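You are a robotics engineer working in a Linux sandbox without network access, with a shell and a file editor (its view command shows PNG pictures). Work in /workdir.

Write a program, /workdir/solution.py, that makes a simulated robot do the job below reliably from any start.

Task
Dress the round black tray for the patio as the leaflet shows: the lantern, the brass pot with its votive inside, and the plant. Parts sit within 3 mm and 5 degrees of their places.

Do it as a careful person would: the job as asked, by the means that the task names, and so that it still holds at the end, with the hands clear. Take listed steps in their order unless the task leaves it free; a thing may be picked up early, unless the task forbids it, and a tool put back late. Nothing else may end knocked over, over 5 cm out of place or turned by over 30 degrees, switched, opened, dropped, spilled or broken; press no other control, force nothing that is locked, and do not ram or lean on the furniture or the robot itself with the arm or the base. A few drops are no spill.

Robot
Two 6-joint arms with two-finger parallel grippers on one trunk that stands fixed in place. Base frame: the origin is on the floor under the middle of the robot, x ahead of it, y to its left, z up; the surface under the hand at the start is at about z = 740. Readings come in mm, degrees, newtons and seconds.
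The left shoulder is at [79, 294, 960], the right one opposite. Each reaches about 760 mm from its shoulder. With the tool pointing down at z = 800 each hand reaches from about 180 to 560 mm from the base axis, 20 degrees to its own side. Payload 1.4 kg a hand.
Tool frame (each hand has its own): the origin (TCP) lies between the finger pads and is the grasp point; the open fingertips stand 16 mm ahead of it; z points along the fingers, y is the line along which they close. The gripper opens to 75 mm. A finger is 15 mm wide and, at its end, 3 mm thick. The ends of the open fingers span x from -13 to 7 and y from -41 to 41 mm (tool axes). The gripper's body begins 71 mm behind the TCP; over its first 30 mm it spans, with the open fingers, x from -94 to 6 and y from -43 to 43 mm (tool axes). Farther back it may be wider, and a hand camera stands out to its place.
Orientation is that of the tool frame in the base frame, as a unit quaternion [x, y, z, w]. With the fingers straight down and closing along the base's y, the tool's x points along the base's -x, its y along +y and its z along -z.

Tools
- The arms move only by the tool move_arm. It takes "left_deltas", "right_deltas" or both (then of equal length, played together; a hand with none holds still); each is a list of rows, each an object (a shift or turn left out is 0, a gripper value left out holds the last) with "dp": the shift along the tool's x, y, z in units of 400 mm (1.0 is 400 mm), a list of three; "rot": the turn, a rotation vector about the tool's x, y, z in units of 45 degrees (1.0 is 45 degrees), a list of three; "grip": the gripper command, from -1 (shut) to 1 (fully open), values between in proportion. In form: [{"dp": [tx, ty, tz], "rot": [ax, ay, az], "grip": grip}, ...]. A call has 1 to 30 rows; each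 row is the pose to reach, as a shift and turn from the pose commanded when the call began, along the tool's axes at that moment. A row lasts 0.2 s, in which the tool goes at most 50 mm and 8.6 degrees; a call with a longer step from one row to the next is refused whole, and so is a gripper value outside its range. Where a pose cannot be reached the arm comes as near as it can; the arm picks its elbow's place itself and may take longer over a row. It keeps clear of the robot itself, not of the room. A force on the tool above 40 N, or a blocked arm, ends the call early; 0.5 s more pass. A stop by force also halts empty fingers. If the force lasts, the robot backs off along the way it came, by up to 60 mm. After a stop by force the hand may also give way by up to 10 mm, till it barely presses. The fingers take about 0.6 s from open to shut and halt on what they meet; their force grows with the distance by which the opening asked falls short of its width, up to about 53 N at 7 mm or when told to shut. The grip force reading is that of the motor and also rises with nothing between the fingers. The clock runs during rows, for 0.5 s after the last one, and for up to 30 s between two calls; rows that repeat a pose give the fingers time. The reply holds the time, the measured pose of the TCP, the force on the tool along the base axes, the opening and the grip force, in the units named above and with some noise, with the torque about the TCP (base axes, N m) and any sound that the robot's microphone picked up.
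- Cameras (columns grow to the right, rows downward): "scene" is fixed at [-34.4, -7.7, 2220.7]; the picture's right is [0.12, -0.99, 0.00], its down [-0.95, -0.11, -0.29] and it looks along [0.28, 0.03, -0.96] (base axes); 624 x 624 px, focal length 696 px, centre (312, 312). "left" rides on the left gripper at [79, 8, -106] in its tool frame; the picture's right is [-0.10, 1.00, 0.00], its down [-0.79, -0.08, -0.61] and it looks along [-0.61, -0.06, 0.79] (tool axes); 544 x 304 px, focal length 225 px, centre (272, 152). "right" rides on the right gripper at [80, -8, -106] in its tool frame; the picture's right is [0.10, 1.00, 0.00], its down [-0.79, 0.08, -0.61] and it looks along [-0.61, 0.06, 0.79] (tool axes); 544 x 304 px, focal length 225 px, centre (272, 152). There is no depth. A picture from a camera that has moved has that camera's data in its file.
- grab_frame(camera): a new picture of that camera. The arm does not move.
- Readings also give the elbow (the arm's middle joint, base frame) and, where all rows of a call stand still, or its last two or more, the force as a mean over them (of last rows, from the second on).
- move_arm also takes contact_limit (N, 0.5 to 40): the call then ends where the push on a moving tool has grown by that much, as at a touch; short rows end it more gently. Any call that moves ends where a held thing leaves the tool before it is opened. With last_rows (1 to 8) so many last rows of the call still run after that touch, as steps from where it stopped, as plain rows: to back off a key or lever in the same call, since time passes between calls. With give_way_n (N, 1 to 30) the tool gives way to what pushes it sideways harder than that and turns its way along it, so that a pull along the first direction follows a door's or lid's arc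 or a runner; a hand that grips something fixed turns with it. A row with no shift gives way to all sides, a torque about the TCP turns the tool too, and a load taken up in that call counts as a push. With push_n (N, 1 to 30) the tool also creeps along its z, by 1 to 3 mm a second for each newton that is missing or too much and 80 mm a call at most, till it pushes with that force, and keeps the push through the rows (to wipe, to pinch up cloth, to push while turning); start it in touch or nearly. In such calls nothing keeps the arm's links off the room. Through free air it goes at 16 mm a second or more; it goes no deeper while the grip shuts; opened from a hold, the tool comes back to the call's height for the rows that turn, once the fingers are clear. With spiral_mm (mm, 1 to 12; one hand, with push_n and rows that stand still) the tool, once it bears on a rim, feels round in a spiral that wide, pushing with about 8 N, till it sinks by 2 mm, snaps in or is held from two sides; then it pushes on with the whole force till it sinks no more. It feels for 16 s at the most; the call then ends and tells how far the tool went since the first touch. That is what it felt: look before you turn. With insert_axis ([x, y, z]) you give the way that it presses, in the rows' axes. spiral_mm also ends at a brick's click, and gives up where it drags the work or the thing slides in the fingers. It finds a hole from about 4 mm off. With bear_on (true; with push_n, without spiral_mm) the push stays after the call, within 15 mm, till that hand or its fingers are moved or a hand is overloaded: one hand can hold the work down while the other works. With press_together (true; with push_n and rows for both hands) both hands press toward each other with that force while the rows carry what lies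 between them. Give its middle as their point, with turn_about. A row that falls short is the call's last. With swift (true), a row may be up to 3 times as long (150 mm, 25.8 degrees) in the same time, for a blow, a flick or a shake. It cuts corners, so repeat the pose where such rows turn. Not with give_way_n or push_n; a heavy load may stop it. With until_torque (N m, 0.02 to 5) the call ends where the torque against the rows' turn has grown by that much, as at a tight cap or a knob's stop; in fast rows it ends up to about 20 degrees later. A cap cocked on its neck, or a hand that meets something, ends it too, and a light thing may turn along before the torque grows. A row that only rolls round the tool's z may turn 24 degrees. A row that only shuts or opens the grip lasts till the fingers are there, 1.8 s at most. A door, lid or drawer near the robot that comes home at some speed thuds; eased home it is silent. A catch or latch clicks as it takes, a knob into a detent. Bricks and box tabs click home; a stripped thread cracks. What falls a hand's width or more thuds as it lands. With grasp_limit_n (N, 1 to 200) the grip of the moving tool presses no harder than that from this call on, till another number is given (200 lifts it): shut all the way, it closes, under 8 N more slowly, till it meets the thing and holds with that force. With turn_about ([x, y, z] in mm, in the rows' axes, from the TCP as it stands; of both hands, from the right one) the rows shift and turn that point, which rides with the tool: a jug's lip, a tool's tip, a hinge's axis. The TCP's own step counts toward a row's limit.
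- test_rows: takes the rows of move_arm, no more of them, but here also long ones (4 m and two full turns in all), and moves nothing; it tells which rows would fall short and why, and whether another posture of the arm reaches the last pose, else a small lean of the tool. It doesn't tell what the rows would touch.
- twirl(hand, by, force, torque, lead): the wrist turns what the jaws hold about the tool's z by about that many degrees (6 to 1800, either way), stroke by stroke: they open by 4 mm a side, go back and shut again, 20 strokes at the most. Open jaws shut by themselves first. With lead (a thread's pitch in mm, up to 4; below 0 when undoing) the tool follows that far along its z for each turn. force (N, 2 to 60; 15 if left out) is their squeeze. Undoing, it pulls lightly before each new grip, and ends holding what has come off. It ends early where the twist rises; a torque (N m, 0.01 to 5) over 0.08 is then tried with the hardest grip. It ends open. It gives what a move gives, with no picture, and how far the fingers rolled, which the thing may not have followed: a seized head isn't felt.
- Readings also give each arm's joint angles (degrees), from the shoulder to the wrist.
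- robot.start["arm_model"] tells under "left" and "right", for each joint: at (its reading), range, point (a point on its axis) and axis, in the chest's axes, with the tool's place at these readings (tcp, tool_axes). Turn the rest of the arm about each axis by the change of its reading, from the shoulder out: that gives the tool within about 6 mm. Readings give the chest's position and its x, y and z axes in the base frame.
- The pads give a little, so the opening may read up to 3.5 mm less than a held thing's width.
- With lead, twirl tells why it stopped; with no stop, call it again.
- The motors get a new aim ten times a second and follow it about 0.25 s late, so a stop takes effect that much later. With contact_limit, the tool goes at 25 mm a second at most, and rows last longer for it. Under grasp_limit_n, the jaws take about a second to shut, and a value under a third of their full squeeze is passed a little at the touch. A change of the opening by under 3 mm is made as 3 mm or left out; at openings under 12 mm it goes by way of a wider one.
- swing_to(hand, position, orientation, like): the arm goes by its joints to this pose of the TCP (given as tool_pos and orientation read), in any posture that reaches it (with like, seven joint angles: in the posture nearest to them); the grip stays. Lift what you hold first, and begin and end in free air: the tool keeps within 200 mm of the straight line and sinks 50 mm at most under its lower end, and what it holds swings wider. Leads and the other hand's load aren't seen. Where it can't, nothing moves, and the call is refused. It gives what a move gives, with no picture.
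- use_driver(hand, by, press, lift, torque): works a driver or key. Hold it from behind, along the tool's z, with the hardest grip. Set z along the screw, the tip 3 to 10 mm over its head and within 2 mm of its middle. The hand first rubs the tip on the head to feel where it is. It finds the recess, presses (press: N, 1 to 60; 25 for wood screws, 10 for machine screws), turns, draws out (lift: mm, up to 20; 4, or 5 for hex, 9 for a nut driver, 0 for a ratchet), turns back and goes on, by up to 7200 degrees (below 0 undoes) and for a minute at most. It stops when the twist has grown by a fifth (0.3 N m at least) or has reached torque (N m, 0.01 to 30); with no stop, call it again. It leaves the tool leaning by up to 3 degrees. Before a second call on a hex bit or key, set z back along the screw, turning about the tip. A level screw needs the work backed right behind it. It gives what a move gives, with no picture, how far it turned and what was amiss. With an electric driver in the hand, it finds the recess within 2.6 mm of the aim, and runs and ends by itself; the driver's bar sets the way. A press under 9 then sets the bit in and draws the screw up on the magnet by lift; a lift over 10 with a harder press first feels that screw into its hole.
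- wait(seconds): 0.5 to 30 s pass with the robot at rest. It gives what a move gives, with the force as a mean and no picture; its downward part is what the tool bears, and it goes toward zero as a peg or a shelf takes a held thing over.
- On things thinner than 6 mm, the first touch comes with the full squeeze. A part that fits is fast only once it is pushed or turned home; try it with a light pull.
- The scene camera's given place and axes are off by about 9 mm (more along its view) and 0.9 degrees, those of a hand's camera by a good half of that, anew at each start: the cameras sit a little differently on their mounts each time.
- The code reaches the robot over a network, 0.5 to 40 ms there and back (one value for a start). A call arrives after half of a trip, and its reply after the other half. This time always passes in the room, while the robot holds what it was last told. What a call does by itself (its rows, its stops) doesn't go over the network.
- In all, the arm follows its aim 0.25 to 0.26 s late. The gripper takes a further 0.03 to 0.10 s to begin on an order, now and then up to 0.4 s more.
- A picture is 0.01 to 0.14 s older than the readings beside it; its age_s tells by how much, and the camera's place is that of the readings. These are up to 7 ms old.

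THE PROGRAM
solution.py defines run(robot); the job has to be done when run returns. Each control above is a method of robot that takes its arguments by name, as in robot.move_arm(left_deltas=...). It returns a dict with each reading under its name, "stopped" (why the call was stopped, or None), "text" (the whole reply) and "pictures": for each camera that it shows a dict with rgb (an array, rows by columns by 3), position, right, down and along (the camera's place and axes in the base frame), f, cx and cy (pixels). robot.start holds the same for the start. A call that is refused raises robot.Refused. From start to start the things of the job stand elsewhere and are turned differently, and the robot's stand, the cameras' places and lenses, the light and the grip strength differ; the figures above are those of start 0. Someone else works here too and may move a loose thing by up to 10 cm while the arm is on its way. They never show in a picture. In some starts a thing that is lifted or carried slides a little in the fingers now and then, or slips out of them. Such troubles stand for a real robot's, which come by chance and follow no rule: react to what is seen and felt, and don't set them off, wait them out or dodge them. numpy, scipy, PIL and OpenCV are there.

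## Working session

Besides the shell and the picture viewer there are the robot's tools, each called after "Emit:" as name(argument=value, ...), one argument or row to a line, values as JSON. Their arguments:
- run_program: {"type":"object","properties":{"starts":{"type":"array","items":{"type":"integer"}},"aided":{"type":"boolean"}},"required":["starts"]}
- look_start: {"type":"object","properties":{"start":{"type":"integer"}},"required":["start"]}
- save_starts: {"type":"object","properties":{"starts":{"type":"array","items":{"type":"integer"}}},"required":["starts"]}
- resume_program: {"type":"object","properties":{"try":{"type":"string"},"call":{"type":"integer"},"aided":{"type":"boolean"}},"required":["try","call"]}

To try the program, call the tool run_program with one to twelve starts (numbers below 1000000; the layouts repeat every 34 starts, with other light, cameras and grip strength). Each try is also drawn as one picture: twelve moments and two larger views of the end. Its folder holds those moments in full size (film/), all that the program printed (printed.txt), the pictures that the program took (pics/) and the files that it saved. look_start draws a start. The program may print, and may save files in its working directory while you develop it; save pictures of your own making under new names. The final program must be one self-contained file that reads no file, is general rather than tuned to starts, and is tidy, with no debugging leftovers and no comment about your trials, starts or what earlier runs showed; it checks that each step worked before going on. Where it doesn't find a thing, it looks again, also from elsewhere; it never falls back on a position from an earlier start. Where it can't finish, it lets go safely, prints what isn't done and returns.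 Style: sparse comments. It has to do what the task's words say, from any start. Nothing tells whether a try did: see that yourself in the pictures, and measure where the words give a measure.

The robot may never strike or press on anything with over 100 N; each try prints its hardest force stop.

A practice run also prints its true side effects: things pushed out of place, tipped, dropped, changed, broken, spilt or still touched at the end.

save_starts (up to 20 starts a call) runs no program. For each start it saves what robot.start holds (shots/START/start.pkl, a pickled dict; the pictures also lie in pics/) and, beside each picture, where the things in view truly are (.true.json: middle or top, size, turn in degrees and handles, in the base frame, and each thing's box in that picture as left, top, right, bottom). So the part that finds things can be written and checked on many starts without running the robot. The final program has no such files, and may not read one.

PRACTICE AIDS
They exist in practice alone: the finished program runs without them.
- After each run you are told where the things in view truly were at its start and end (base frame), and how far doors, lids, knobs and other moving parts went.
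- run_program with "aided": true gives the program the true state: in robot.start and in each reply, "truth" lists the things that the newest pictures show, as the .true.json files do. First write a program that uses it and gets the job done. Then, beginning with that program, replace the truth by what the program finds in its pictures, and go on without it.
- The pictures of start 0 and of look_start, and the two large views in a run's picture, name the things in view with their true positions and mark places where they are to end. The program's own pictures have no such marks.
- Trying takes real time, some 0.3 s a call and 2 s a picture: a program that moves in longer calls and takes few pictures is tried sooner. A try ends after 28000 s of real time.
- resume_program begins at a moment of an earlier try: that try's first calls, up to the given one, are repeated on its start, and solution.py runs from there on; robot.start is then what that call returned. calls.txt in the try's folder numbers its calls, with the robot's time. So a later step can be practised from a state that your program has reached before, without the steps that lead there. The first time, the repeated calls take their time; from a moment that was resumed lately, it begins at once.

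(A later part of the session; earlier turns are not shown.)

```bash
cd /workdir && cat src/a_geom.py src/b_shapes.py
```

```text
"""Dress the patio tray as its leaflet shows.

Both arms calibrate themselves from their hand cameras while they work: one Kalman filter holds
the arms' errors and the poses of all parts, and is fed by the parts' outlines in the pictures.
Lengths are in mm, angles in radians, poses are 4 x 4 matrices.
"""
import itertools

import cv2
import numpy as np
from scipy.linalg import block_diag
from scipy.spatial.transform import Rotation

RAD = np.pi / 180
TABLE = 740.
X, Y, Z = 0, 1, 2
norm = np.linalg.norm


class Trouble(Exception):
    """A step did not work out."""


# ---------------------------------------------------------------- poses

def spin(axis, angle):
    angle = np.asarray(angle, float)
    i, j = (axis + 1) % 3, (axis + 2) % 3
    T = np.tile(np.eye(4), angle.shape + (1, 1))
    T[..., i, i] = T[..., j, j] = np.cos(angle)
    T[..., j, i] = np.sin(angle)
    T[..., i, j] = -T[..., j, i]
    return T


def shift(x=0., y=0., z=0.):
    p = np.stack(np.broadcast_arrays(x, y, z), -1)
    T = np.tile(np.eye(4), p.shape[:-1] + (1, 1))
    T[..., :3, 3] = p
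    return T


def pose(R, p):
    T = np.tile(np.eye(4), np.broadcast_shapes(np.shape(R)[:-2], np.shape(p)[:-1]) + (1, 1))
    T[..., :3, :3], T[..., :3, 3] = R, p
    return T


def inverse(T):
    R = T[..., :3, :3].swapaxes(-1, -2)
    return pose(R, -(R @ T[..., :3, 3:])[..., 0])


def carry(T, points):
    return points @ T[..., :3, :3].swapaxes(-1, -2) + T[..., None, :3, 3]


def turn(vector):
    return Rotation.from_rotvec(vector).as_matrix()


def nudged(T, step):
    """T shifted and turned about its own origin, along its parent's axes."""
    step = np.asarray(step, float)
    return pose(turn(step[..., 3:]) @ T[..., :3, :3], T[..., :3, 3] + step[..., :3])


def gap(A, B):
    """The step that nudges B to A."""
    R = A[:3, :3] @ B[:3, :3].T
    return np.r_[A[:3, 3] - B[:3, 3], Rotation.from_matrix(R).as_rotvec()]


def along(axis, origin):
    """A pose whose z is this axis, with its y level."""
    return shift(*origin) @ spin(Z, np.arctan2(axis[Y], axis[X])) @ spin(Y, np.arccos(np.clip(axis[Z], -1, 1)))


def lever(offset):
    """Maps a step about one point to the same step about a point this far from it."""
    M = np.eye(6)
    M[:3, 3:] = np.cross(np.eye(3), offset).T
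    return M


def both(R):
    return block_diag(R[:3, :3], R[:3, :3])


def unit(v):
    return v / np.maximum(norm(v, axis=-1, keepdims=True), 1e-9)


def wrap(angle, period=2 * np.pi):
    return (angle + period / 2) % period - period / 2


def sigmas(mm, degrees):
    return np.r_[np.broadcast_to(mm, 3), np.broadcast_to(degrees, 3) * RAD]


def grid(*axes):
    return [a.ravel() for a in np.meshgrid(*axes, indexing='ij')]


# ---------------------------------------------------------------- kinematics

OFFSET, UPPER, FORE, WRIST, CRANK = 20., 264., 252.24, 74., 13.76 * RAD
TCP = np.array([44., 0., 166.3])
LOW = np.array([-130, -84, 7, -85.5, -85.5, -115]) * RAD
HIGH = np.array([130, 114, 171, 85.5, 85.5, 115]) * RAD


def chain(shoulder, q):
    """The tool's pose, and a point on and the axis of each joint."""
    swing = spin(Z, q[..., 0])
    out, side, up = (swing[..., :3, k] for k in range(3))
    pitch = q[..., 1] + q[..., 2] + q[..., 3]
    points = [shoulder + 0 * out, shoulder + OFFSET * out]
    for length, a in ((UPPER, q[..., 1]), (FORE, q[..., 1] + q[..., 2] - CRANK), (WRIST, pitch)):
        points.append(points[-1] + length * (out * np.sin(a)[..., None] + up * np.cos(a)[..., None]))
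    link = swing @ spin(Y, pitch)
    T = link @ spin(X, -q[..., 4]) @ spin(Z, q[..., 5])
    T[..., :3, 3] = points[-1] + T[..., :3, :3] @ TCP
    axes = [up, side, side, side, -link[..., :3, 0], T[..., :3, 2]]
    return T, np.stack(points + points[-1:], -2), np.stack(axes, -2)


def joints_for(shoulder, T):
    """Joint angles for tool poses; NaN where they are too far."""
    w = T[..., :3, 3] - T[..., :3, :3] @ TCP - shoulder
    swing = np.arctan2(w[..., Y], w[..., X])
    M = spin(Z, -swing) @ T
    pitch = np.arctan2(M[..., 0, 2], M[..., 2, 2]) % (2 * np.pi)
    u = np.hypot(w[..., X], w[..., Y]) - OFFSET - WRIST * np.sin(pitch)
    v = w[..., Z] - WRIST * np.cos(pitch)
    c = (u * u + v * v - UPPER ** 2 - FORE ** 2) / (2 * UPPER * FORE)
    bend = np.arccos(np.where(abs(c) <= 1, c, np.nan))
    lift = np.arctan2(u, v) - np.arctan2(FORE * np.sin(bend), UPPER + FORE * c)
    return np.stack([swing, lift, bend + CRANK, pitch - lift - bend - CRANK,
                     np.arcsin(np.clip(M[..., 1, 2], -1, 1)), np.arctan2(M[..., 1, 0], M[..., 1, 1])], -1)


def within(q, spare=0.):
    return ((q > LOW + spare) & (q < HIGH - spare) & (q[..., 2:3] > 24 * RAD + spare)).all(-1)


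def load_lever(points, axes, spot):
    """Torque at each joint (N m) from one kilogram at this spot."""
    return (np.cross(spot[..., None, :] - points, [0, 0, -9.8e-3]) * axes).sum(-1)


def own_weight(points, axes):
    p = [points[..., k, :] for k in range(5)]
    lumps = ((1.2, (p[1] + p[2]) / 2, 2), (1., (p[2] + p[3]) / 2, 3), (.5, p[3], 3), (.9, p[4] + 60 * axes[..., 5, :], 5))
    return sum(kg * load_lever(points, axes, spot) * (np.arange(6) < last) for kg, spot, last in lumps)


class Belief:
    """The joint covariance of all that is estimated. Each owner takes its corrections by nudge()."""

    def __init__(self):
        self.P = np.zeros((0, 0))
        self.owners = []

    def add(self, owner, sigma):
        self.owners.append(owner)
        self.P = block_diag(self.P, np.diag(np.square(sigma)))
        return np.arange(len(self.P) - len(sigma), len(self.P))

    def reset(self, index, sigma):
        self.P[index] = self.P[:, index] = 0
        self.loosen(index, sigma)

    def loosen(self, index, sigma, axes=None):
        noise = np.diag(np.square(sigma))
        self.P[np.ix_(index, index)] += noise if axes is None else axes @ noise @ axes.T

    def remap(self, index, J):
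        self.P[index] = J @ self.P
        self.P[:, index] = self.P @ J.T

    def fuse(self, measure, H):
        """measure() gives what is still unexplained and its Jacobian; H is its information."""
        total = np.zeros(len(self.P))
        for _ in range(3):
            left, J = measure()
            PJ = self.P @ J.T
            gain = PJ @ np.linalg.solve(np.eye(len(H)) + H @ J @ PJ, H)
            step = gain @ (left + J @ total) - total
            total += step
            for owner in self.owners:
                owner.nudge(step[owner.index])
        self.P -= gain @ PJ.T
        self.P = (self.P + self.P.T) / 2


# ---------------------------------------------------------------- shapes

FOCAL, CENTRE, WIDTH, HEIGHT = 224.7, np.array([271.5, 151.5]), 544, 304
TINTS = np.float32([[1, -.5, -.5], [-1, -.5, -.7], [.5, -.5, 1], [.15, 0, 1], [0, 1, -.6], [0, -1, .1]])
PALE, DARK, BRASS, GOLD, PINK, GREEN = range(6)
ALL, NEAR, FAR = 0, 1, -1
IN, OUT, EITHER = 1, -1, 0


class Shape:
    """A profile, revolved about z or drawn out along y, and the edges that show in a picture.

    rings: radius, height, tint, the side that has the tint, the arc that shows[, centre x, y].
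    walls: radius and height at both ends, tint. lines: two ends, tint; the tint lies to the left.
    """
    PAD, CELL = 40., .5

    def __init__(self, profile, rings=(), walls=(), lines=(), depth=None, paint=(), kg=0., tip=False):
        self.profile = np.array(profile, float)
        self.rings, self.walls, self.lines, self.depth, self.paint, self.kg = rings, walls, lines, depth, paint, kg
        self.tip = tip
        self.radius, self.height = abs(self.profile[:, 0]).max(), self.profile[:, 1].max()
        self.span = np.sqrt(self.radius ** 2 + self.height ** 2 / 4 + (depth or 0) ** 2 / 4)
        self.corner = np.array([-self.radius, 0]) - self.PAD
        cells = ((np.array([self.radius, self.height]) + self.PAD - self.corner) / self.CELL).astype(int)
        solid = np.zeros(cells[::-1] + 1, np.uint8)
        for side in (1,) if depth else (1, -1):
            cv2.fillPoly(solid, [np.int32(np.round((self.profile * [side, 1] - self.corner) / self.CELL))], 1)
        self.field = (cv2.distanceTransform(1 - solid, cv2.DIST_L2, 5)
                      - cv2.distanceTransform(solid, cv2.DIST_L2, 5) + solid) * self.CELL
        if depth:
            self.skin = np.array([(x, y, z) for x, z in subdivide(self.profile, 40) for y in np.linspace(-depth / 2, depth / 2, 15)])
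        else:
            hull = cv2.convexHull(np.float32(np.vstack([self.profile, self.profile * [0, 1]])))[:, 0]
            rim = subdivide(self.profile if self.profile[1, 0] < 5 else np.vstack([hull, hull[:1]]), 22)
            self.skin = np.vstack([circle(r, z, np.linspace(0, 2 * np.pi, int(r / 3) + 4)[1:]) for r, z in rim if r > 2])

    def distance(self, p):
        across = p[..., X] if self.depth else np.hypot(p[..., X], p[..., Y])
        u, v = (across - self.corner[0]) / self.CELL + .5, (p[..., Z] - self.corner[1]) / self.CELL + .5
        i, j = np.clip(u, 0, self.field.shape[1] - 1), np.clip(v, 0, self.field.shape[0] - 1)
        d = self.field[j.astype(int), i.astype(int)] + .7 * self.CELL * np.maximum(abs(u - i), abs(v - j))
        return np.maximum(d, abs(p[..., Y]) - self.depth / 2) if self.depth else d

    def edges(self, T, plain=False):
        """Points, directions, tints and sides of the edges that face a camera; T is the pose it sees."""
        eye = inverse(T)[:3, 3]
        bearing, rows = np.arctan2(eye[Y], eye[X]), []

        def count(length, middle, most):
            return int(np.clip(length * FOCAL / norm(eye - middle) / 3, 4, most))

        def add(points, way, tint, side):
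            rows.append(np.c_[points, way + 0 * points, np.tile([tint, side], (len(points), 1))])

        for r, z, tint, side, arc, *centre in self.rings:
            if plain and centre:
                continue
            middle = np.r_[centre or (0, 0), z]
            a = bearing + np.linspace(0, 2 * np.pi, max(10, count(2 * np.pi * r, middle, 140)), endpoint=False)
            out = circle(1, 0, a)
            sight = unit(eye - middle - r * out)
            keep = (sight[:, Z] > .2) & (arc * (sight * out).sum(1) >= 0)
            add((middle + r * out)[keep], np.cross([0, 0, 1], out[keep]), tint, side)
        for r0, z0, r1, z1, tint in self.walls:
            aside = np.hypot(eye[X], eye[Y])
            if aside > 1.5 * max(r0, r1):
                length = np.hypot(r1 - r0, z1 - z0) * aside / norm(eye - [0, 0, z1])
                f = np.linspace(0, 1, count(length, [0, 0, z1], 30))[:, None]
                for side in (1, -1):
                    a = bearing + side * np.arccos(r0 / aside)
                    ends = circle(r0, z0, a), circle(r1, z1, a)
                    add(ends[0] + f * (ends[1] - ends[0]), side * unit(ends[1] - ends[0]), tint, IN)
                if self.tip:
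                    across = circle(1, 0, bearing + np.pi / 2)
                    down, a = np.cross(across, unit(eye)), np.linspace(-1.1, 1.1, 6)[:, None]
                    down *= -np.sign(down[Z])
                    add([0, 0, r0] + r0 * (down * np.cos(a) + across * np.sin(a)), across * np.cos(a) - down * np.sin(a), tint, IN)
        for a, b, tint in self.lines:
            a, b = np.array(a, float), np.array(b, float)
            n = count(norm(b - a), (a + b) / 2, 40)
            add(a + (np.arange(n)[:, None] + .5) / n * (b - a), unit(b - a), tint, IN)
        return np.vstack(rows)

    def sketch(self, round_one):
        """A few of the edges, as seen from above and, for a round shape, from the side of its x."""
        eye = np.array([200., 0, 400] if round_one else [0, 0, 500.])
        edges = self.edges(shift(*-eye), True)
        edges = edges[~self.hides(edges[:, :3], eye, 2., -.8)]
        return edges[::len(edges) // 40 + 1]

    def hides(self, points, eye, start, skin):
        """Which of these points, given in its own frame, it hides from the eye."""
        sight = unit(eye - points)
        middle = [0, 0, self.height / 2] - points
        nearest = (middle * sight).sum(1)
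        hidden = (norm(middle - nearest[:, None] * sight, axis=1) < self.span) & (nearest > -self.span)
        if hidden.any():
            t = np.maximum(nearest[hidden] - self.span, start)[:, None] + np.arange(0, 2 * self.span, max(1.5, 2 * skin))
            inside = self.distance(points[hidden, None] + sight[hidden, None] * t[..., None]) < skin
            hidden[hidden] = (inside & (t < norm(eye - points[hidden], axis=1)[:, None])).any(1)
        return hidden


def circle(r, z, a):
    return np.stack([r * np.cos(a), r * np.sin(a), z + 0 * a], -1)


def subdivide(points, step):
    points = np.asarray(points, float)
    parts = [np.linspace(a, b, int(norm(b - a) / step) + 1, endpoint=False) for a, b in zip(points, points[1:])]
    return np.vstack(parts + [points[-1:]])


def outline(corners, tint):
    return [(a, b, tint) for a, b in zip(corners, corners[1:])]


HOLES = circle(33.5, 78., (45 + 90 * np.arange(4)) * RAD)
SOCKETS = circle(59.5, 40., (45 + 90 * np.arange(4)) * RAD)
FINGER = np.array([[-42, 0, -37.9], [-16.7, 0, 1.6], [-4.5, 0, 15.4], [5.7, 0, 15.3], [7.2, 2.1, 14.1],
                   [9.3, 5.7, -15.4], [12.5, 18.1, -53.8], [17.4, 15.1, -63.2]])
OPEN = 75.

SHAPES = {
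    'tray': Shape(
        [(0, 0), (159.5, 0), (161, 19.5), (157.5, 19.5), (156, 6), (0, 6)],
        [(160.7, 18, DARK, IN, FAR), (159, 3.5, DARK, IN, NEAR), (155, 8.3, PALE, IN, FAR)],
        paint=[(130, 6, 'black'), (60, 6, 'black')]),
    'lantern base': Shape(
        [(0, 0), (56, 0), (59.5, 4), (59.5, 15.5), (55.3, 15.5), (55.3, 7), (28.2, 7), (28.2, 27.5), (24, 27.5), (24, 7), (0, 7)],
        [(59.25, 15.3, PALE, IN, ALL), (55.15, 14.7, PALE, OUT, FAR), (28.2, 27.3, PALE, IN, ALL), (24, 27, PALE, OUT, ALL)],
        paint=[(52, 10, 'white'), (35, 10, 'white'), (4, 20, 'white')], kg=.15),
    'candle': Shape(
        [(0, 0), (23, 0), (23, 79.5), (4, 78), (3, 90), (0, 90)],
        [(22.4, 79.5, PALE, IN, FAR), (22.9, 1.3, PALE, IN, NEAR)], [(23, 6, 23, 76, PALE)],
        paint=[(14, 79, 'cream'), (14, 40, 'cream'), (14, 5, 'cream')], kg=.08),
    'sleeve': Shape(
        [(48.2, 0), (54, 0), (54, 149.5), (48.2, 149.5), (48.2, 0)],
        [(54.1, 149.2, PALE, IN, ALL), (48.2, 149.4, PALE, OUT, ALL), (53.8, .9, PALE, IN, NEAR)], [(54, 5, 54, 145, PALE)],
        paint=[(51, 149, 'white')], kg=.2),
    'lantern lid': Shape(
        [(0, 0), (47, 0), (47, 6), (55, 6), (55, 10.5), (41, 15), (40, 21), (9, 25), (11, 27), (11, 42.5), (0, 42.5)],
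        [(55.3, 10.2, PALE, IN, ALL), (40.1, 20.7, PALE, IN, NEAR), (41.2, 16.8, PALE, OUT, NEAR),
         (11.4, 41, PALE, OUT, FAR), (10.9, 26.3, PALE, OUT, NEAR)],
        paint=[(48, 12, 'white'), (30, 22, 'white'), (5, 42, 'black')], kg=.1),
    'pot': Shape(
        [(0, 0), (42, 0), (52, 16), (52.5, 61.5), (48.6, 61.5), (48.6, 20), (41, 4.5), (23, 4.5), (23, 12), (21, 12), (21, 4.5), (0, 4.5)],
        [(52.3, 61.3, BRASS, IN, ALL), (48.6, 61.3, BRASS, OUT, ALL), (41.4, 5, BRASS, IN, FAR),
         (22.1, 12, BRASS, OUT, FAR), (20.4, 5.6, BRASS, IN, FAR)],
        paint=[(46, 60, 'brass'), (25, 30, 'brass')], kg=.2),
    'votive': Shape(
        [(0, 0), (20, 0), (20, 43.5), (17.5, 43.5), (17.5, 37), (0, 37)],
        [(19.8, 43, PINK, IN, FAR), (17.8, 37.3, PALE, IN, FAR), (17.6, 43, PALE, IN, NEAR), (19.5, .8, PINK, IN, NEAR)],
        [(20, 4, 20, 40, PINK)], paint=[(18.5, 42, 'pink'), (7, 40, 'cream')], kg=.05),
    'pot lid': Shape(
        [(0, 0), (47.5, 0), (47.5, 5), (52.3, 5), (52.3, 9.5), (30, 21), (5, 27), (8, 31), (8, 44), (0, 44.5)],
        [(52.1, 9.5, GOLD, IN, ALL), (6.7, 42.5, BRASS, IN, ALL)],
        paint=[(45, 12, 'brass'), (22, 22, 'brass')], kg=.1),
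    'planter': Shape(
        [(0, 0), (53, 0), (56.3, 97), (51.1, 97), (51.1, 77.5), (0, 77.5)],
        [(56.6, 96.7, PALE, IN, ALL), (51.1, 96.6, PALE, OUT, ALL)]
        + [(r, z, PALE, side, ALL, x, y) for x, y, z in HOLES for r, side in ((7.2, IN), (4.4, OUT))],
        paint=[(53.8, 97, 'white'), (12, 80, 'moss')], kg=.4),
    'sprig': Shape(
        [(0, 0), (3.5, 2), (3.5, 62), (17, 72), (22, 90), (22, 118), (12, 136), (0, 138)],
        walls=[(3.5, 5, 3.5, 55, GREEN)], kg=.02, tip=True),
    'block': Shape(
        [(-55, 0), (55, 0), (55, 40), (-55, 40)], depth=110,
        lines=outline([(55, 55, 40), (-55, 55, 40), (-55, -55, 40), (55, -55, 40), (55, 55, 40)], PALE),
        rings=[(4.6, z, PALE, OUT, ALL, x, y) for x, y, z in SOCKETS],
        paint=[(48, 40, 'white'), (20, 40, 'white')]),
    'leaflet': Shape(
        [(0, 0), (193, 0), (193, 4), (134, 4), (134, 265)], depth=420,
        lines=outline([(80, 210, 158), (0, 210, 1), (0, -210, 1), (80, -210, 158)], PALE)),
    'hand': Shape(
        [(0, 0), (9, 0), (9, 9)],
        lines=outline((FINGER + [0, OPEN / 2, 0])[::-1], DARK) + outline((FINGER + [0, OPEN / 2, 0]) * [1, -1, 1], DARK)),
}
```

```bash
cd /workdir && cat src/c_arm.py src/d_vision.py
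```

```text
# ---------------------------------------------------------------- arms

MOUNTS = {'left': (-28.441, -31.367, 91.766), 'right': (-30.581, -27.72, 81.083)}
ZERO, WOBBLE, LASH, FLEX, FOOT, LENS = (slice(6 * k, 6 * k + 6) for k in range(6))
WOBBLE_SIZE = np.array([.06, .06, .07, .12, .12, .1]) * RAD
STIFFNESS = np.array([80., 80, 80, 10, 10, 10])


class Friction:
    """Learns how far each joint's command has to lead the joint."""

    def __init__(self):
        self.x = np.r_[np.zeros(6), .33, .45, .3, 1, 1, 1, 0, -.03, -.04, 0, -.5, 0, 0, .125, .16, .35, .1, 0, 0]
        self.P = np.diag(np.r_[[.12] * 6, .08, [.15] * 5, 0, .02, .02, .2, .3, 0, 0, .025, .025, .2, .2, 0, 0] ** 2)

    @staticmethod
    def terms(way, torque, per_kg):
        diagonal = [np.eye(6) * v[..., None] for v in (1 + 0 * way, way, torque, way * abs(torque))]
        return np.concatenate(diagonal + [-(per_kg / STIFFNESS / RAD)[..., None]], -1)

    def expect_load(self, kg):
        self.x[-1] = kg
        self.P[-1] = self.P[:, -1] = 0
        self.P[-1, -1] = (kg / 2) ** 2

    def learn(self, terms, lead, travel):
        self.P[:6, :6] += np.diag(np.full(6, .02 ** 2 + .07 ** 2 * min(travel, 1)))
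        noise = .17 ** 2 + (lead - terms @ self.x) ** 2 / 6
        gain = self.P @ terms.T @ np.linalg.inv(terms @ self.P @ terms.T + np.diag(noise))
        self.x += gain @ (lead - terms @ self.x)
        self.P -= gain @ terms @ self.P


class Arm:
    """One arm: where it truly is, and moves that make up for its friction."""

    def __init__(self, job, name):
        self.job, self.name, self.side = job, name, 1 if name == 'left' else -1
        self.shoulder = np.array([60., 300. * self.side, 960.])
        self.error = np.zeros(36)
        self.error[LASH] = np.array([-.17, -.07, -.03, -.07, -.09, -.08]) * RAD
        self.error[FLEX] = np.array([0, .07, .05, .7, 1., 0]) * RAD
        self.error[FOOT] = sigmas((9, 0, -3), (0, -1, 0))
        self.index = job.belief.add(self, np.r_[
            np.array([.8, .8, .8, 2.5, 1.5, 1.5]) * RAD, WOBBLE_SIZE, np.full(6, .05 * RAD),
            np.array([0, .06, .08, .3, .4, 0]) * RAD, sigmas((7, 2, 3), (.4, .6, 0)), sigmas((4.5, 3, 6), .45)])
        start = job.robot.start
        self.q = self.command = self.reading(start)
        self.width, self.opening = start[name + '_width'], OPEN
        camera = np.r_[start['pictures'][name]['position'], 1]
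        self.mount = pose(turn(np.array(MOUNTS[name]) * RAD), (inverse(chain(self.shoulder, self.q)[0]) @ camera)[:3])
        self.lash = np.zeros(6)
        self.friction = Friction()
        self.held = None
        self.hand_looks = 0

    def nudge(self, step):
        self.error += step

    def reading(self, reply):
        a, s = reply[self.name + '_joint angles'], -self.side
        q = np.array([s * a[0], a[1], a[3], a[4], s * (90 - a[5]), s * a[6]]) * RAD
        T, points, axes = chain(self.shoulder, q)
        J = np.cross(axes, T[:3, 3] - points).T
        return q + J.T @ np.linalg.solve(J @ J.T + 30 ** 2 * 20 * np.eye(3), reply[self.name + '_tool_pos'] - T[:3, 3])

    def torques(self, q):
        T, points, axes = chain(self.shoulder, q)
        spot = self.held.T @ [0, 0, self.held.shape.height / 2, 1] if self.held else np.array([0, 0, 0, 1.])
        per_kg = load_lever(points, axes, (T @ spot)[..., :3])
        return own_weight(points, axes) + (self.held.shape.kg if self.held else 0) * per_kg, per_kg

    def slack(self, q, lash):
        e = self.error
        return e[ZERO] + e[WOBBLE] + e[LASH] * lash + e[FLEX] * self.torques(q)[0]

    def footing(self):
        return nudged(shift(*self.shoulder), self.error[FOOT]) @ shift(*-self.shoulder)

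    def links(self, q, lash=0.):
        T, points, axes = chain(self.shoulder, q + self.slack(q, lash))
        foot = self.footing()
        return foot @ T, carry(foot, points), axes @ foot[:3, :3].T

    def tool(self):
        return self.links(self.q, self.lash)[0]

    def lens(self):
        return nudged(self.mount, self.error[LENS])

    def camera(self):
        return self.tool() @ self.lens()

    def solve(self, T, lash=0.):
        """The readings at which the tool truly has these poses."""
        bent = joints_for(self.shoulder, inverse(self.footing()) @ T)
        return bent - self.slack(bent - self.slack(bent, lash), lash)

    def jacobian(self, spot, with_lens=False):
        """How a spot that rides on the tool, or on the camera, depends on all estimates."""
        T, points, axes = self.links(self.q, self.lash)
        joints = np.c_[np.cross(axes, spot - points), axes].T
        lens = lever(spot - (T @ self.lens())[:3, 3]) @ both(T) * with_lens
        J = np.zeros((6, len(self.job.belief.P)))
        J[:, self.index] = np.hstack([joints, joints, joints * self.lash, joints * self.torques(self.q)[0],
                                      lever(spot - points[0]), lens])
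        return J

    def moved(self, q, via=()):
        """Follows the play in the joints to a new reading, and lets the local calibration fade."""
        for step in np.diff([self.q, *via, q], axis=0):
            self.lash = np.clip(self.lash + step / (.2 * RAD), -1, 1)
        keep = np.exp(-norm(q - self.q) / (35 * RAD))
        P, index = self.job.belief.P, self.index[WOBBLE]
        P[index] *= keep
        P[:, index] *= keep
        self.job.belief.loosen(index, WOBBLE_SIZE * np.sqrt(1 - keep ** 2))
        self.error[WOBBLE] *= keep
        self.q = q

    def send(self, commands, opening=None, **limits):
        """Plays joint commands, one to a row. False if the robot cut them short."""
        if opening is not None:
            self.opening = opening
        commands = np.clip(commands, LOW - 2.2 * RAD, HIGH + 2.2 * RAD)
        for first in range(0, len(commands), 30):
            part = commands[first:first + 30]
            steps = inverse(chain(self.shoulder, self.command)[0]) @ chain(self.shoulder, part)[0]
            turns = Rotation.from_matrix(steps[:, :3, :3]).as_rotvec() / (45 * RAD)
            rows = [{'dp': (T[:3, 3] / 400).tolist(), 'rot': w.tolist(), 'grip': 2 * self.opening / OPEN - 1}
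                    for T, w in zip(steps, turns)]
            self.reply = self.job.robot.move_arm(**{self.name + '_deltas': rows}, **limits)
            self.command, self.width = part[-1], self.reply[self.name + '_width']
            short = any('out of reach' in key for key in self.reply)
            if short or self.reply['stopped']:
                dbg('CUT', self.name, self.reply['text'][:300], [k for k in self.reply if 'reach' in k])
                self.command = self.reading(self.reply)
                return False
        return True

    def play(self, path, opening=None, touching=False, hold=1):
        """Follows joint readings, one to a row, with the commands leading by the friction."""
        path = np.vstack([self.q, path])
        steps = np.diff(path, axis=0)
        way = np.sign(steps) * (abs(steps).sum(0) > .08 * RAD)
        way = np.vstack([way[:1], way])
        for k in range(1, len(way)):
            way[k] = np.where(abs(steps[k - 1]) > .003 * RAD, way[k], way[k - 1])
        commands = path + Friction.terms(way, *self.torques(path)) @ self.friction.x * RAD
        rows = [self.command]
        for u in commands:
            size = gap(*chain(self.shoulder, np.array([u, rows[-1]]))[0])
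            n = int(max(norm(size[:3]) / 46, norm(size[3:]) / (8 * RAD))) + 1
            rows.extend(np.linspace(rows[-1], u, n + 1)[1:])
        done = self.send(rows[1:] + rows[-1:] * hold, opening)
        q = self.reading(self.reply)
        run = np.where(np.logical_and.accumulate((way[1:] == way[-1])[::-1])[::-1], steps, 0).sum(0)
        ran = way[-1] * (run + q - path[-1]) > .15 * RAD
        self.moved(q, [q - run - q + path[-1]] if done and len(steps) > 1 and (abs(run - steps.sum(0)) > .1 * RAD).any() else ())
        if not done:
            raise Trouble(f'the {self.name} arm was stopped')
        if not touching:
            terms = Friction.terms(way[-1], *self.torques(q))
            self.friction.learn(terms[ran], (self.command - q)[ran] / RAD, norm(path[-1] - path[0]))
        dbg('play', self.name[0], len(rows), 'q', q / RAD, 'err', (q - path[-1]) / RAD, 'way', way[-1].astype(int), level=2)

    def travel(self, legs, speed=40., opening=None, touching=False):
        """Runs along legs of closely spaced joint readings, easing in and out of each."""
        path = []
        for leg in legs:
            T = chain(self.shoulder, leg)[0]
            length = np.maximum(norm(np.diff(T[:, :3, 3], axis=0), axis=1), norm(np.diff(leg, axis=0), axis=1) * 330)
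            way = np.r_[0, np.cumsum(length + 1e-9)]
            pace = np.minimum(np.arange(int(way[-1] / speed) + 3) + 1, 3.)
            f = np.cumsum(np.minimum(pace, pace[::-1]))
            path.append(np.column_stack([np.interp(f / f[-1] * way[-1], way, joint) for joint in leg.T]))
        self.play(np.vstack(path), opening, touching)

    def line(self, goal, start=None):
        """Joint readings along the straight line to a tool pose."""
        start = self.tool() if start is None else start
        step = gap(goal, start)
        n = int(max(norm(step[:3]) / 12, norm(step[3:]) / (4 * RAD))) + 2
        return self.solve(nudged(start, np.linspace(0, 1, n)[:, None] * step))

    def glide(self, goal, speed=2., touching=False):
        """A slow straight move that ends as exactly at a tool pose as the joints allow."""
        start, end = self.tool(), self.solve(goal, self.lash)
        end = self.solve(goal, np.clip(self.lash + (end - self.q) / (.2 * RAD), -1, 1))
        step = gap(goal, start)
        f = np.linspace(0, 1, int(np.clip(max(norm(step[:3]), 200 * norm(step[3:])) / speed, 3, 26)) + 1)[:, None]
        path = self.solve(nudged(start, f * step))
        if not np.isfinite(path).all() or not within(end, -2 * RAD):
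            raise Trouble(f'the {self.name} arm cannot reach that far')
        self.play((path + (1 - f) * (self.q - path[0]) + f * (end - path[-1]))[1:], touching=touching)

    def grip(self, opening, newtons=200):
        """Sets the fingers, with the joints relaxed to the middle of their friction."""
        rest = self.q + Friction.terms(np.zeros(6), *self.torques(self.q)) @ self.friction.x * RAD
        done = self.send(np.linspace(self.command, rest, 3)[[1, 2, 2, 2, 2, 2]], opening, grasp_limit_n=newtons)
        self.moved(self.reading(self.reply))
        if not done:
            raise Trouble(f'the {self.name} hand was stopped')


# ---------------------------------------------------------------- seeing

class Thing:
    """A thing and its pose: in the room, or in the tool frame of the arm that holds it."""

    def __init__(self, belief, name):
        self.belief, self.name, self.shape = belief, name, SHAPES[name]
        self.index = belief.add(self, np.zeros(6))
        self.T = self.holder = None
        self.missed = 0

    def nudge(self, step):
        if self.T is not None:
            self.T = nudged(self.T, step)

    def put(self, T, sigma):
        self.T, self.holder, self.missed = T, None, 0
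        self.belief.reset(self.index, sigma)

    def pose(self):
        return self.holder.tool() @ self.T if self.holder else self.T

    def spot(self):
        return self.pose()[:3, 3]

    def tilt(self):
        return np.arccos(np.clip(self.pose()[Z, Z], -1, 1))

    def jacobian(self):
        J = self.holder.jacobian(self.spot()) if self.holder else np.zeros((6, len(self.belief.P)))
        J[:, self.index] = both(self.holder.tool()) if self.holder else np.eye(6)
        return J

    def loosen(self, mm, degrees=0., about=None):
        """Allows for a shift along the room's axes, and for a turn about some point."""
        axes = lever(np.zeros(3) if about is None else self.spot() - about)
        self.belief.loosen(self.index, sigmas(mm, degrees), both(self.holder.tool()).T @ axes if self.holder else axes)

    def hand_to(self, arm):
        """From now on it rides with this arm, or with None stands in the room."""
        T, J = self.pose(), self.jacobian()
        if arm:
            J = both(arm.tool()).T @ (J - arm.jacobian(T[:3, 3]))
            T = inverse(arm.tool()) @ T
            arm.held = self
            arm.friction.expect_load(self.shape.kg)
        elif self.holder:
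            self.holder.held = None
            self.holder.friction.expect_load(0)
        self.belief.remap(self.index, J)
        self.T, self.holder = T, arm


def pixels(points):
    return points[..., :2] / np.maximum(points[..., 2:], 1.) * FOCAL + CENTRE


def sample(image, uv, how=cv2.INTER_LINEAR):
    flat = np.float32(uv).reshape(-1, uv.shape[-2], 2)
    out = [cv2.remap(image, flat[k:k + 30000], None, how) for k in range(0, len(flat), 30000)]
    return np.concatenate(out).reshape(uv.shape[:-1] + image.shape[2:])


class Fit:
    """A pose in the camera frame, its information matrix and how well its edges matched."""

    def __init__(self, T, H, count, match):
        self.T, self.H, self.count, self.match = T, H, count, match


class View:
    """One picture from a hand camera."""

    def __init__(self, rgb, arm):
        self.arm, self.rgb = arm, rgb
        self.lab = cv2.GaussianBlur(cv2.cvtColor(np.float32(rgb) / 255, cv2.COLOR_RGB2Lab), (0, 0), .7)
        self.slopes = {}
        self.free = np.ones((HEIGHT, WIDTH), np.uint8)
        self.fits = {}
        self.camera = arm.camera()

    def mask_hand(self):
        T, half = inverse(self.arm.lens()), self.arm.width / 2
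        finger = np.vstack([FINGER, [[-60, 0, -60], [12, 0, -63]]]) + [0, half, 0]
        rail = np.array([[x, y, z] for x, z in ((12, -61), (17, -64), (12, -100), (-60, -100)) for y in (-half - 20, half + 20)])
        for points in (finger[[0, 1, 2, 3, 4, 5, 9, 8]], finger[[0, 5, 6, 7, 9, 8]], rail):
            for side in (1, -1):
                cv2.fillConvexPoly(self.free, cv2.convexHull(np.int32(pixels(carry(T, points * [1, side, 1])) + .5)), 0)
        self.free = cv2.erode(self.free, np.ones((7, 7), np.uint8), borderValue=0)

    def shows(self, points):
        return (points[..., Z] > 25) & (sample(self.free, pixels(points), cv2.INTER_NEAREST) > 0)

    def slope(self, tint, blur):
        """The direction in which a tint grows, faded out where it hardly does."""
        if (tint, blur) not in self.slopes:
            image = cv2.GaussianBlur(self.lab @ TINTS[tint], (0, 0), blur)
            g = np.dstack([cv2.Sobel(image, cv2.CV_32F, 1, 0), cv2.Sobel(image, cv2.CV_32F, 0, 1)]) * (blur + .5) / 8
            self.slopes[tint, blur] = g / np.sqrt((g * g).sum(2, keepdims=True) + 3)
        return self.slopes[tint, blur] * self.free[..., None]

    def score(self, edges, poses, blur):
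        """How well the edges lie on the picture's, for each of many poses."""
        points = carry(poses, edges[:, :3])
        uv = pixels(points)
        way = unit(pixels(carry(poses, edges[:, :3] + .2 * edges[:, 3:6])) - uv)
        total = np.zeros(uv.shape[:-1])
        for tint in np.unique(edges[:, 6]).astype(int):
            k = edges[:, 6] == tint
            g = sample(self.slope(tint, blur), uv[:, k])
            fit = g[..., 0] * way[:, k, 1] - g[..., 1] * way[:, k, 0]
            total[:, k] = np.where(edges[k, 7] == EITHER, abs(fit), fit * edges[k, 7])
        return np.maximum(total * total * total, -.2), self.shows(points)

    def visible(self, shape, T, others):
        edges = shape.edges(T)
        if len(edges):
            edges = edges[self.shows(carry(T, edges[:, :3]))]
        if len(edges) and shape is not SHAPES['hand']:
            edges = edges[~shape.hides(edges[:, :3], inverse(T)[:3, 3], 2., -.8)]
        for other, there in others:
            if len(edges):
                back = inverse(there)
                edges = edges[~other.hides(carry(back @ T, edges[:, :3]), back[:3, 3], 4., 1.5)]
        return edges

    def linear(self, edges, T):
        """Each edge point's pixel, its normal there, and how a step of the pose moves it along that."""
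        points = carry(T, edges[:, :3])
        uv = pixels(points)
        way = unit(pixels(carry(T, edges[:, :3] + .2 * edges[:, 3:6])) - uv)
        normal = np.c_[way[:, 1], -way[:, 0]]
        g = np.c_[normal, -(normal * points[:, :2]).sum(1) / points[:, Z]] * FOCAL / points[:, 2:]
        return uv, normal, np.c_[g, np.cross(points - T[:3, 3], g)]

    def offsets(self, edges, uv, normal, reach):
        """How far along its normal each edge point lies from the picture's edge, and that edge's strength."""
        s = np.arange(-reach - 1, reach + 1.1, .5)
        lab = sample(self.lab, uv[:, None] + normal[:, None] * s[:, None], cv2.INTER_CUBIC)
        change, s = lab[:, 2:] - lab[:, :-2], s[2:-2]
        size = norm(change, axis=2)
        wanted = (change * TINTS[edges[:, 6].astype(int), None]).sum(2)
        wanted = np.where(edges[:, 7:] == EITHER, size, np.minimum(size, 3 * wanted * edges[:, 7:]))[:, 1:-1]
        a, b, c = size[:, :-2], size[:, 1:-1], size[:, 2:]
        peaks = np.where((b >= a) & (b >= c), np.maximum(wanted, 0), 0)
        k = np.arange(len(uv)), (np.sqrt(peaks) * np.exp(-(s / reach) ** 2)).argmax(1)
        fine = .25 * (a - c)[k] / np.minimum((a - 2 * b + c)[k], -1e-6)
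        return s[k[1]] + np.clip(fine, -.5, .5), peaks[k]

    def search(self, edges, T, S, spread):
        """The best of many poses drawn from the covariance S, which is worth so many pixels."""
        random = np.random.default_rng(0)
        edges = edges[::max(1, len(edges) // 110)]
        values, axes = np.linalg.eigh(S)
        root, best, scale = axes * np.sqrt(np.maximum(values, 0)), np.zeros(6), 1.
        while spread * scale > .5:
            blur = float(np.clip(np.round(spread * scale / 4), .5, 4))
            draws = best + scale * random.normal(size=(int(np.clip(250 * spread * scale, 300, 4000)), 6))
            draws[0] = best
            score = self.score(edges, nudged(T, draws @ root.T), blur)[0].mean(1)
            best, scale = draws[(score - .003 * (draws ** 2).sum(1)).argmax()], scale * .35
        return nudged(T, root @ best)

    def fit(self, shape, T, S, others=()):
        """Lays a shape's edges on the picture's, starting from the pose T with the covariance S."""
        edges, start = self.visible(shape, T, others), T
        if len(edges) < 14:
            return None
        G = self.linear(edges, T)[2]
        spread = np.percentile(np.sqrt(((G @ S) * G).sum(1)), 80)
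        if spread > 1:
            T = self.search(edges, T, S, spread)
            edges = self.visible(shape, T, others)
            if len(edges) < 14:
                return None
        for reach in (3, 2.5, 2, 2, 2):
            uv, normal, G = self.linear(edges, T)
            d, strength = self.offsets(edges, uv, normal, reach)
            weight = np.clip((strength - .8) / 4, 0, 1) / (1 + (d / (.28 * reach)) ** 2) ** 1.5 / .45 ** 2
            swell = edges[:, 7] * weight
            pull, total = G.T @ swell, abs(swell).sum() + 1 / .15 ** 2
            H = G.T @ (G * weight[:, None]) - np.outer(pull, pull) / total
            b = G.T @ (weight * d) - pull * (swell @ d) / total
            off = gap(T, start)
            step = S @ np.linalg.solve(np.eye(6) + H @ S, b + H @ off) - off
            T, b = nudged(T, step), b - H @ step
        rest = np.linalg.solve(H + np.diag(sigmas(30, 20) ** -2), b)
        fit = Fit(T, H, len(edges), np.mean((abs(d) < .9) & (strength > 1.8)))
        fit.rest, fit.edges = rest, edges
        fit.d, fit.weight, fit.G = d, weight, G  # dbg
        return fit

    def colours(self, wood):
        """Masks of the parts' colours, with the light's cast taken out by the table's colour."""
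        rgb = cv2.GaussianBlur(np.float32(self.rgb), (0, 0), 1) * np.float32([.62, .44, .28] / wood)
        h, s, v = cv2.split(cv2.cvtColor(rgb, cv2.COLOR_RGB2HSV))
        masks = {'black': (v < .42) & (s < .4), 'white': (v > .36) & (s < .3),
                 'cream': (v > .4) & (s > .08) & (s < .5) & (h > 34) & (h < 65),
                 'brass': (h > 22) & (h < 62) & ((s > .68) | (h > 41) & (s > .35)),
                 'pink': ((h > 320) | (h < 20)) & (s > .18),
                 'moss': (h > 50) & (h < 110) & (s > .18) & (v < .6),
                 'leaf': (h > 62) & (h < 165) & (s > .3)}
        return {name: np.uint8(mask) * self.free for name, mask in masks.items()}
```

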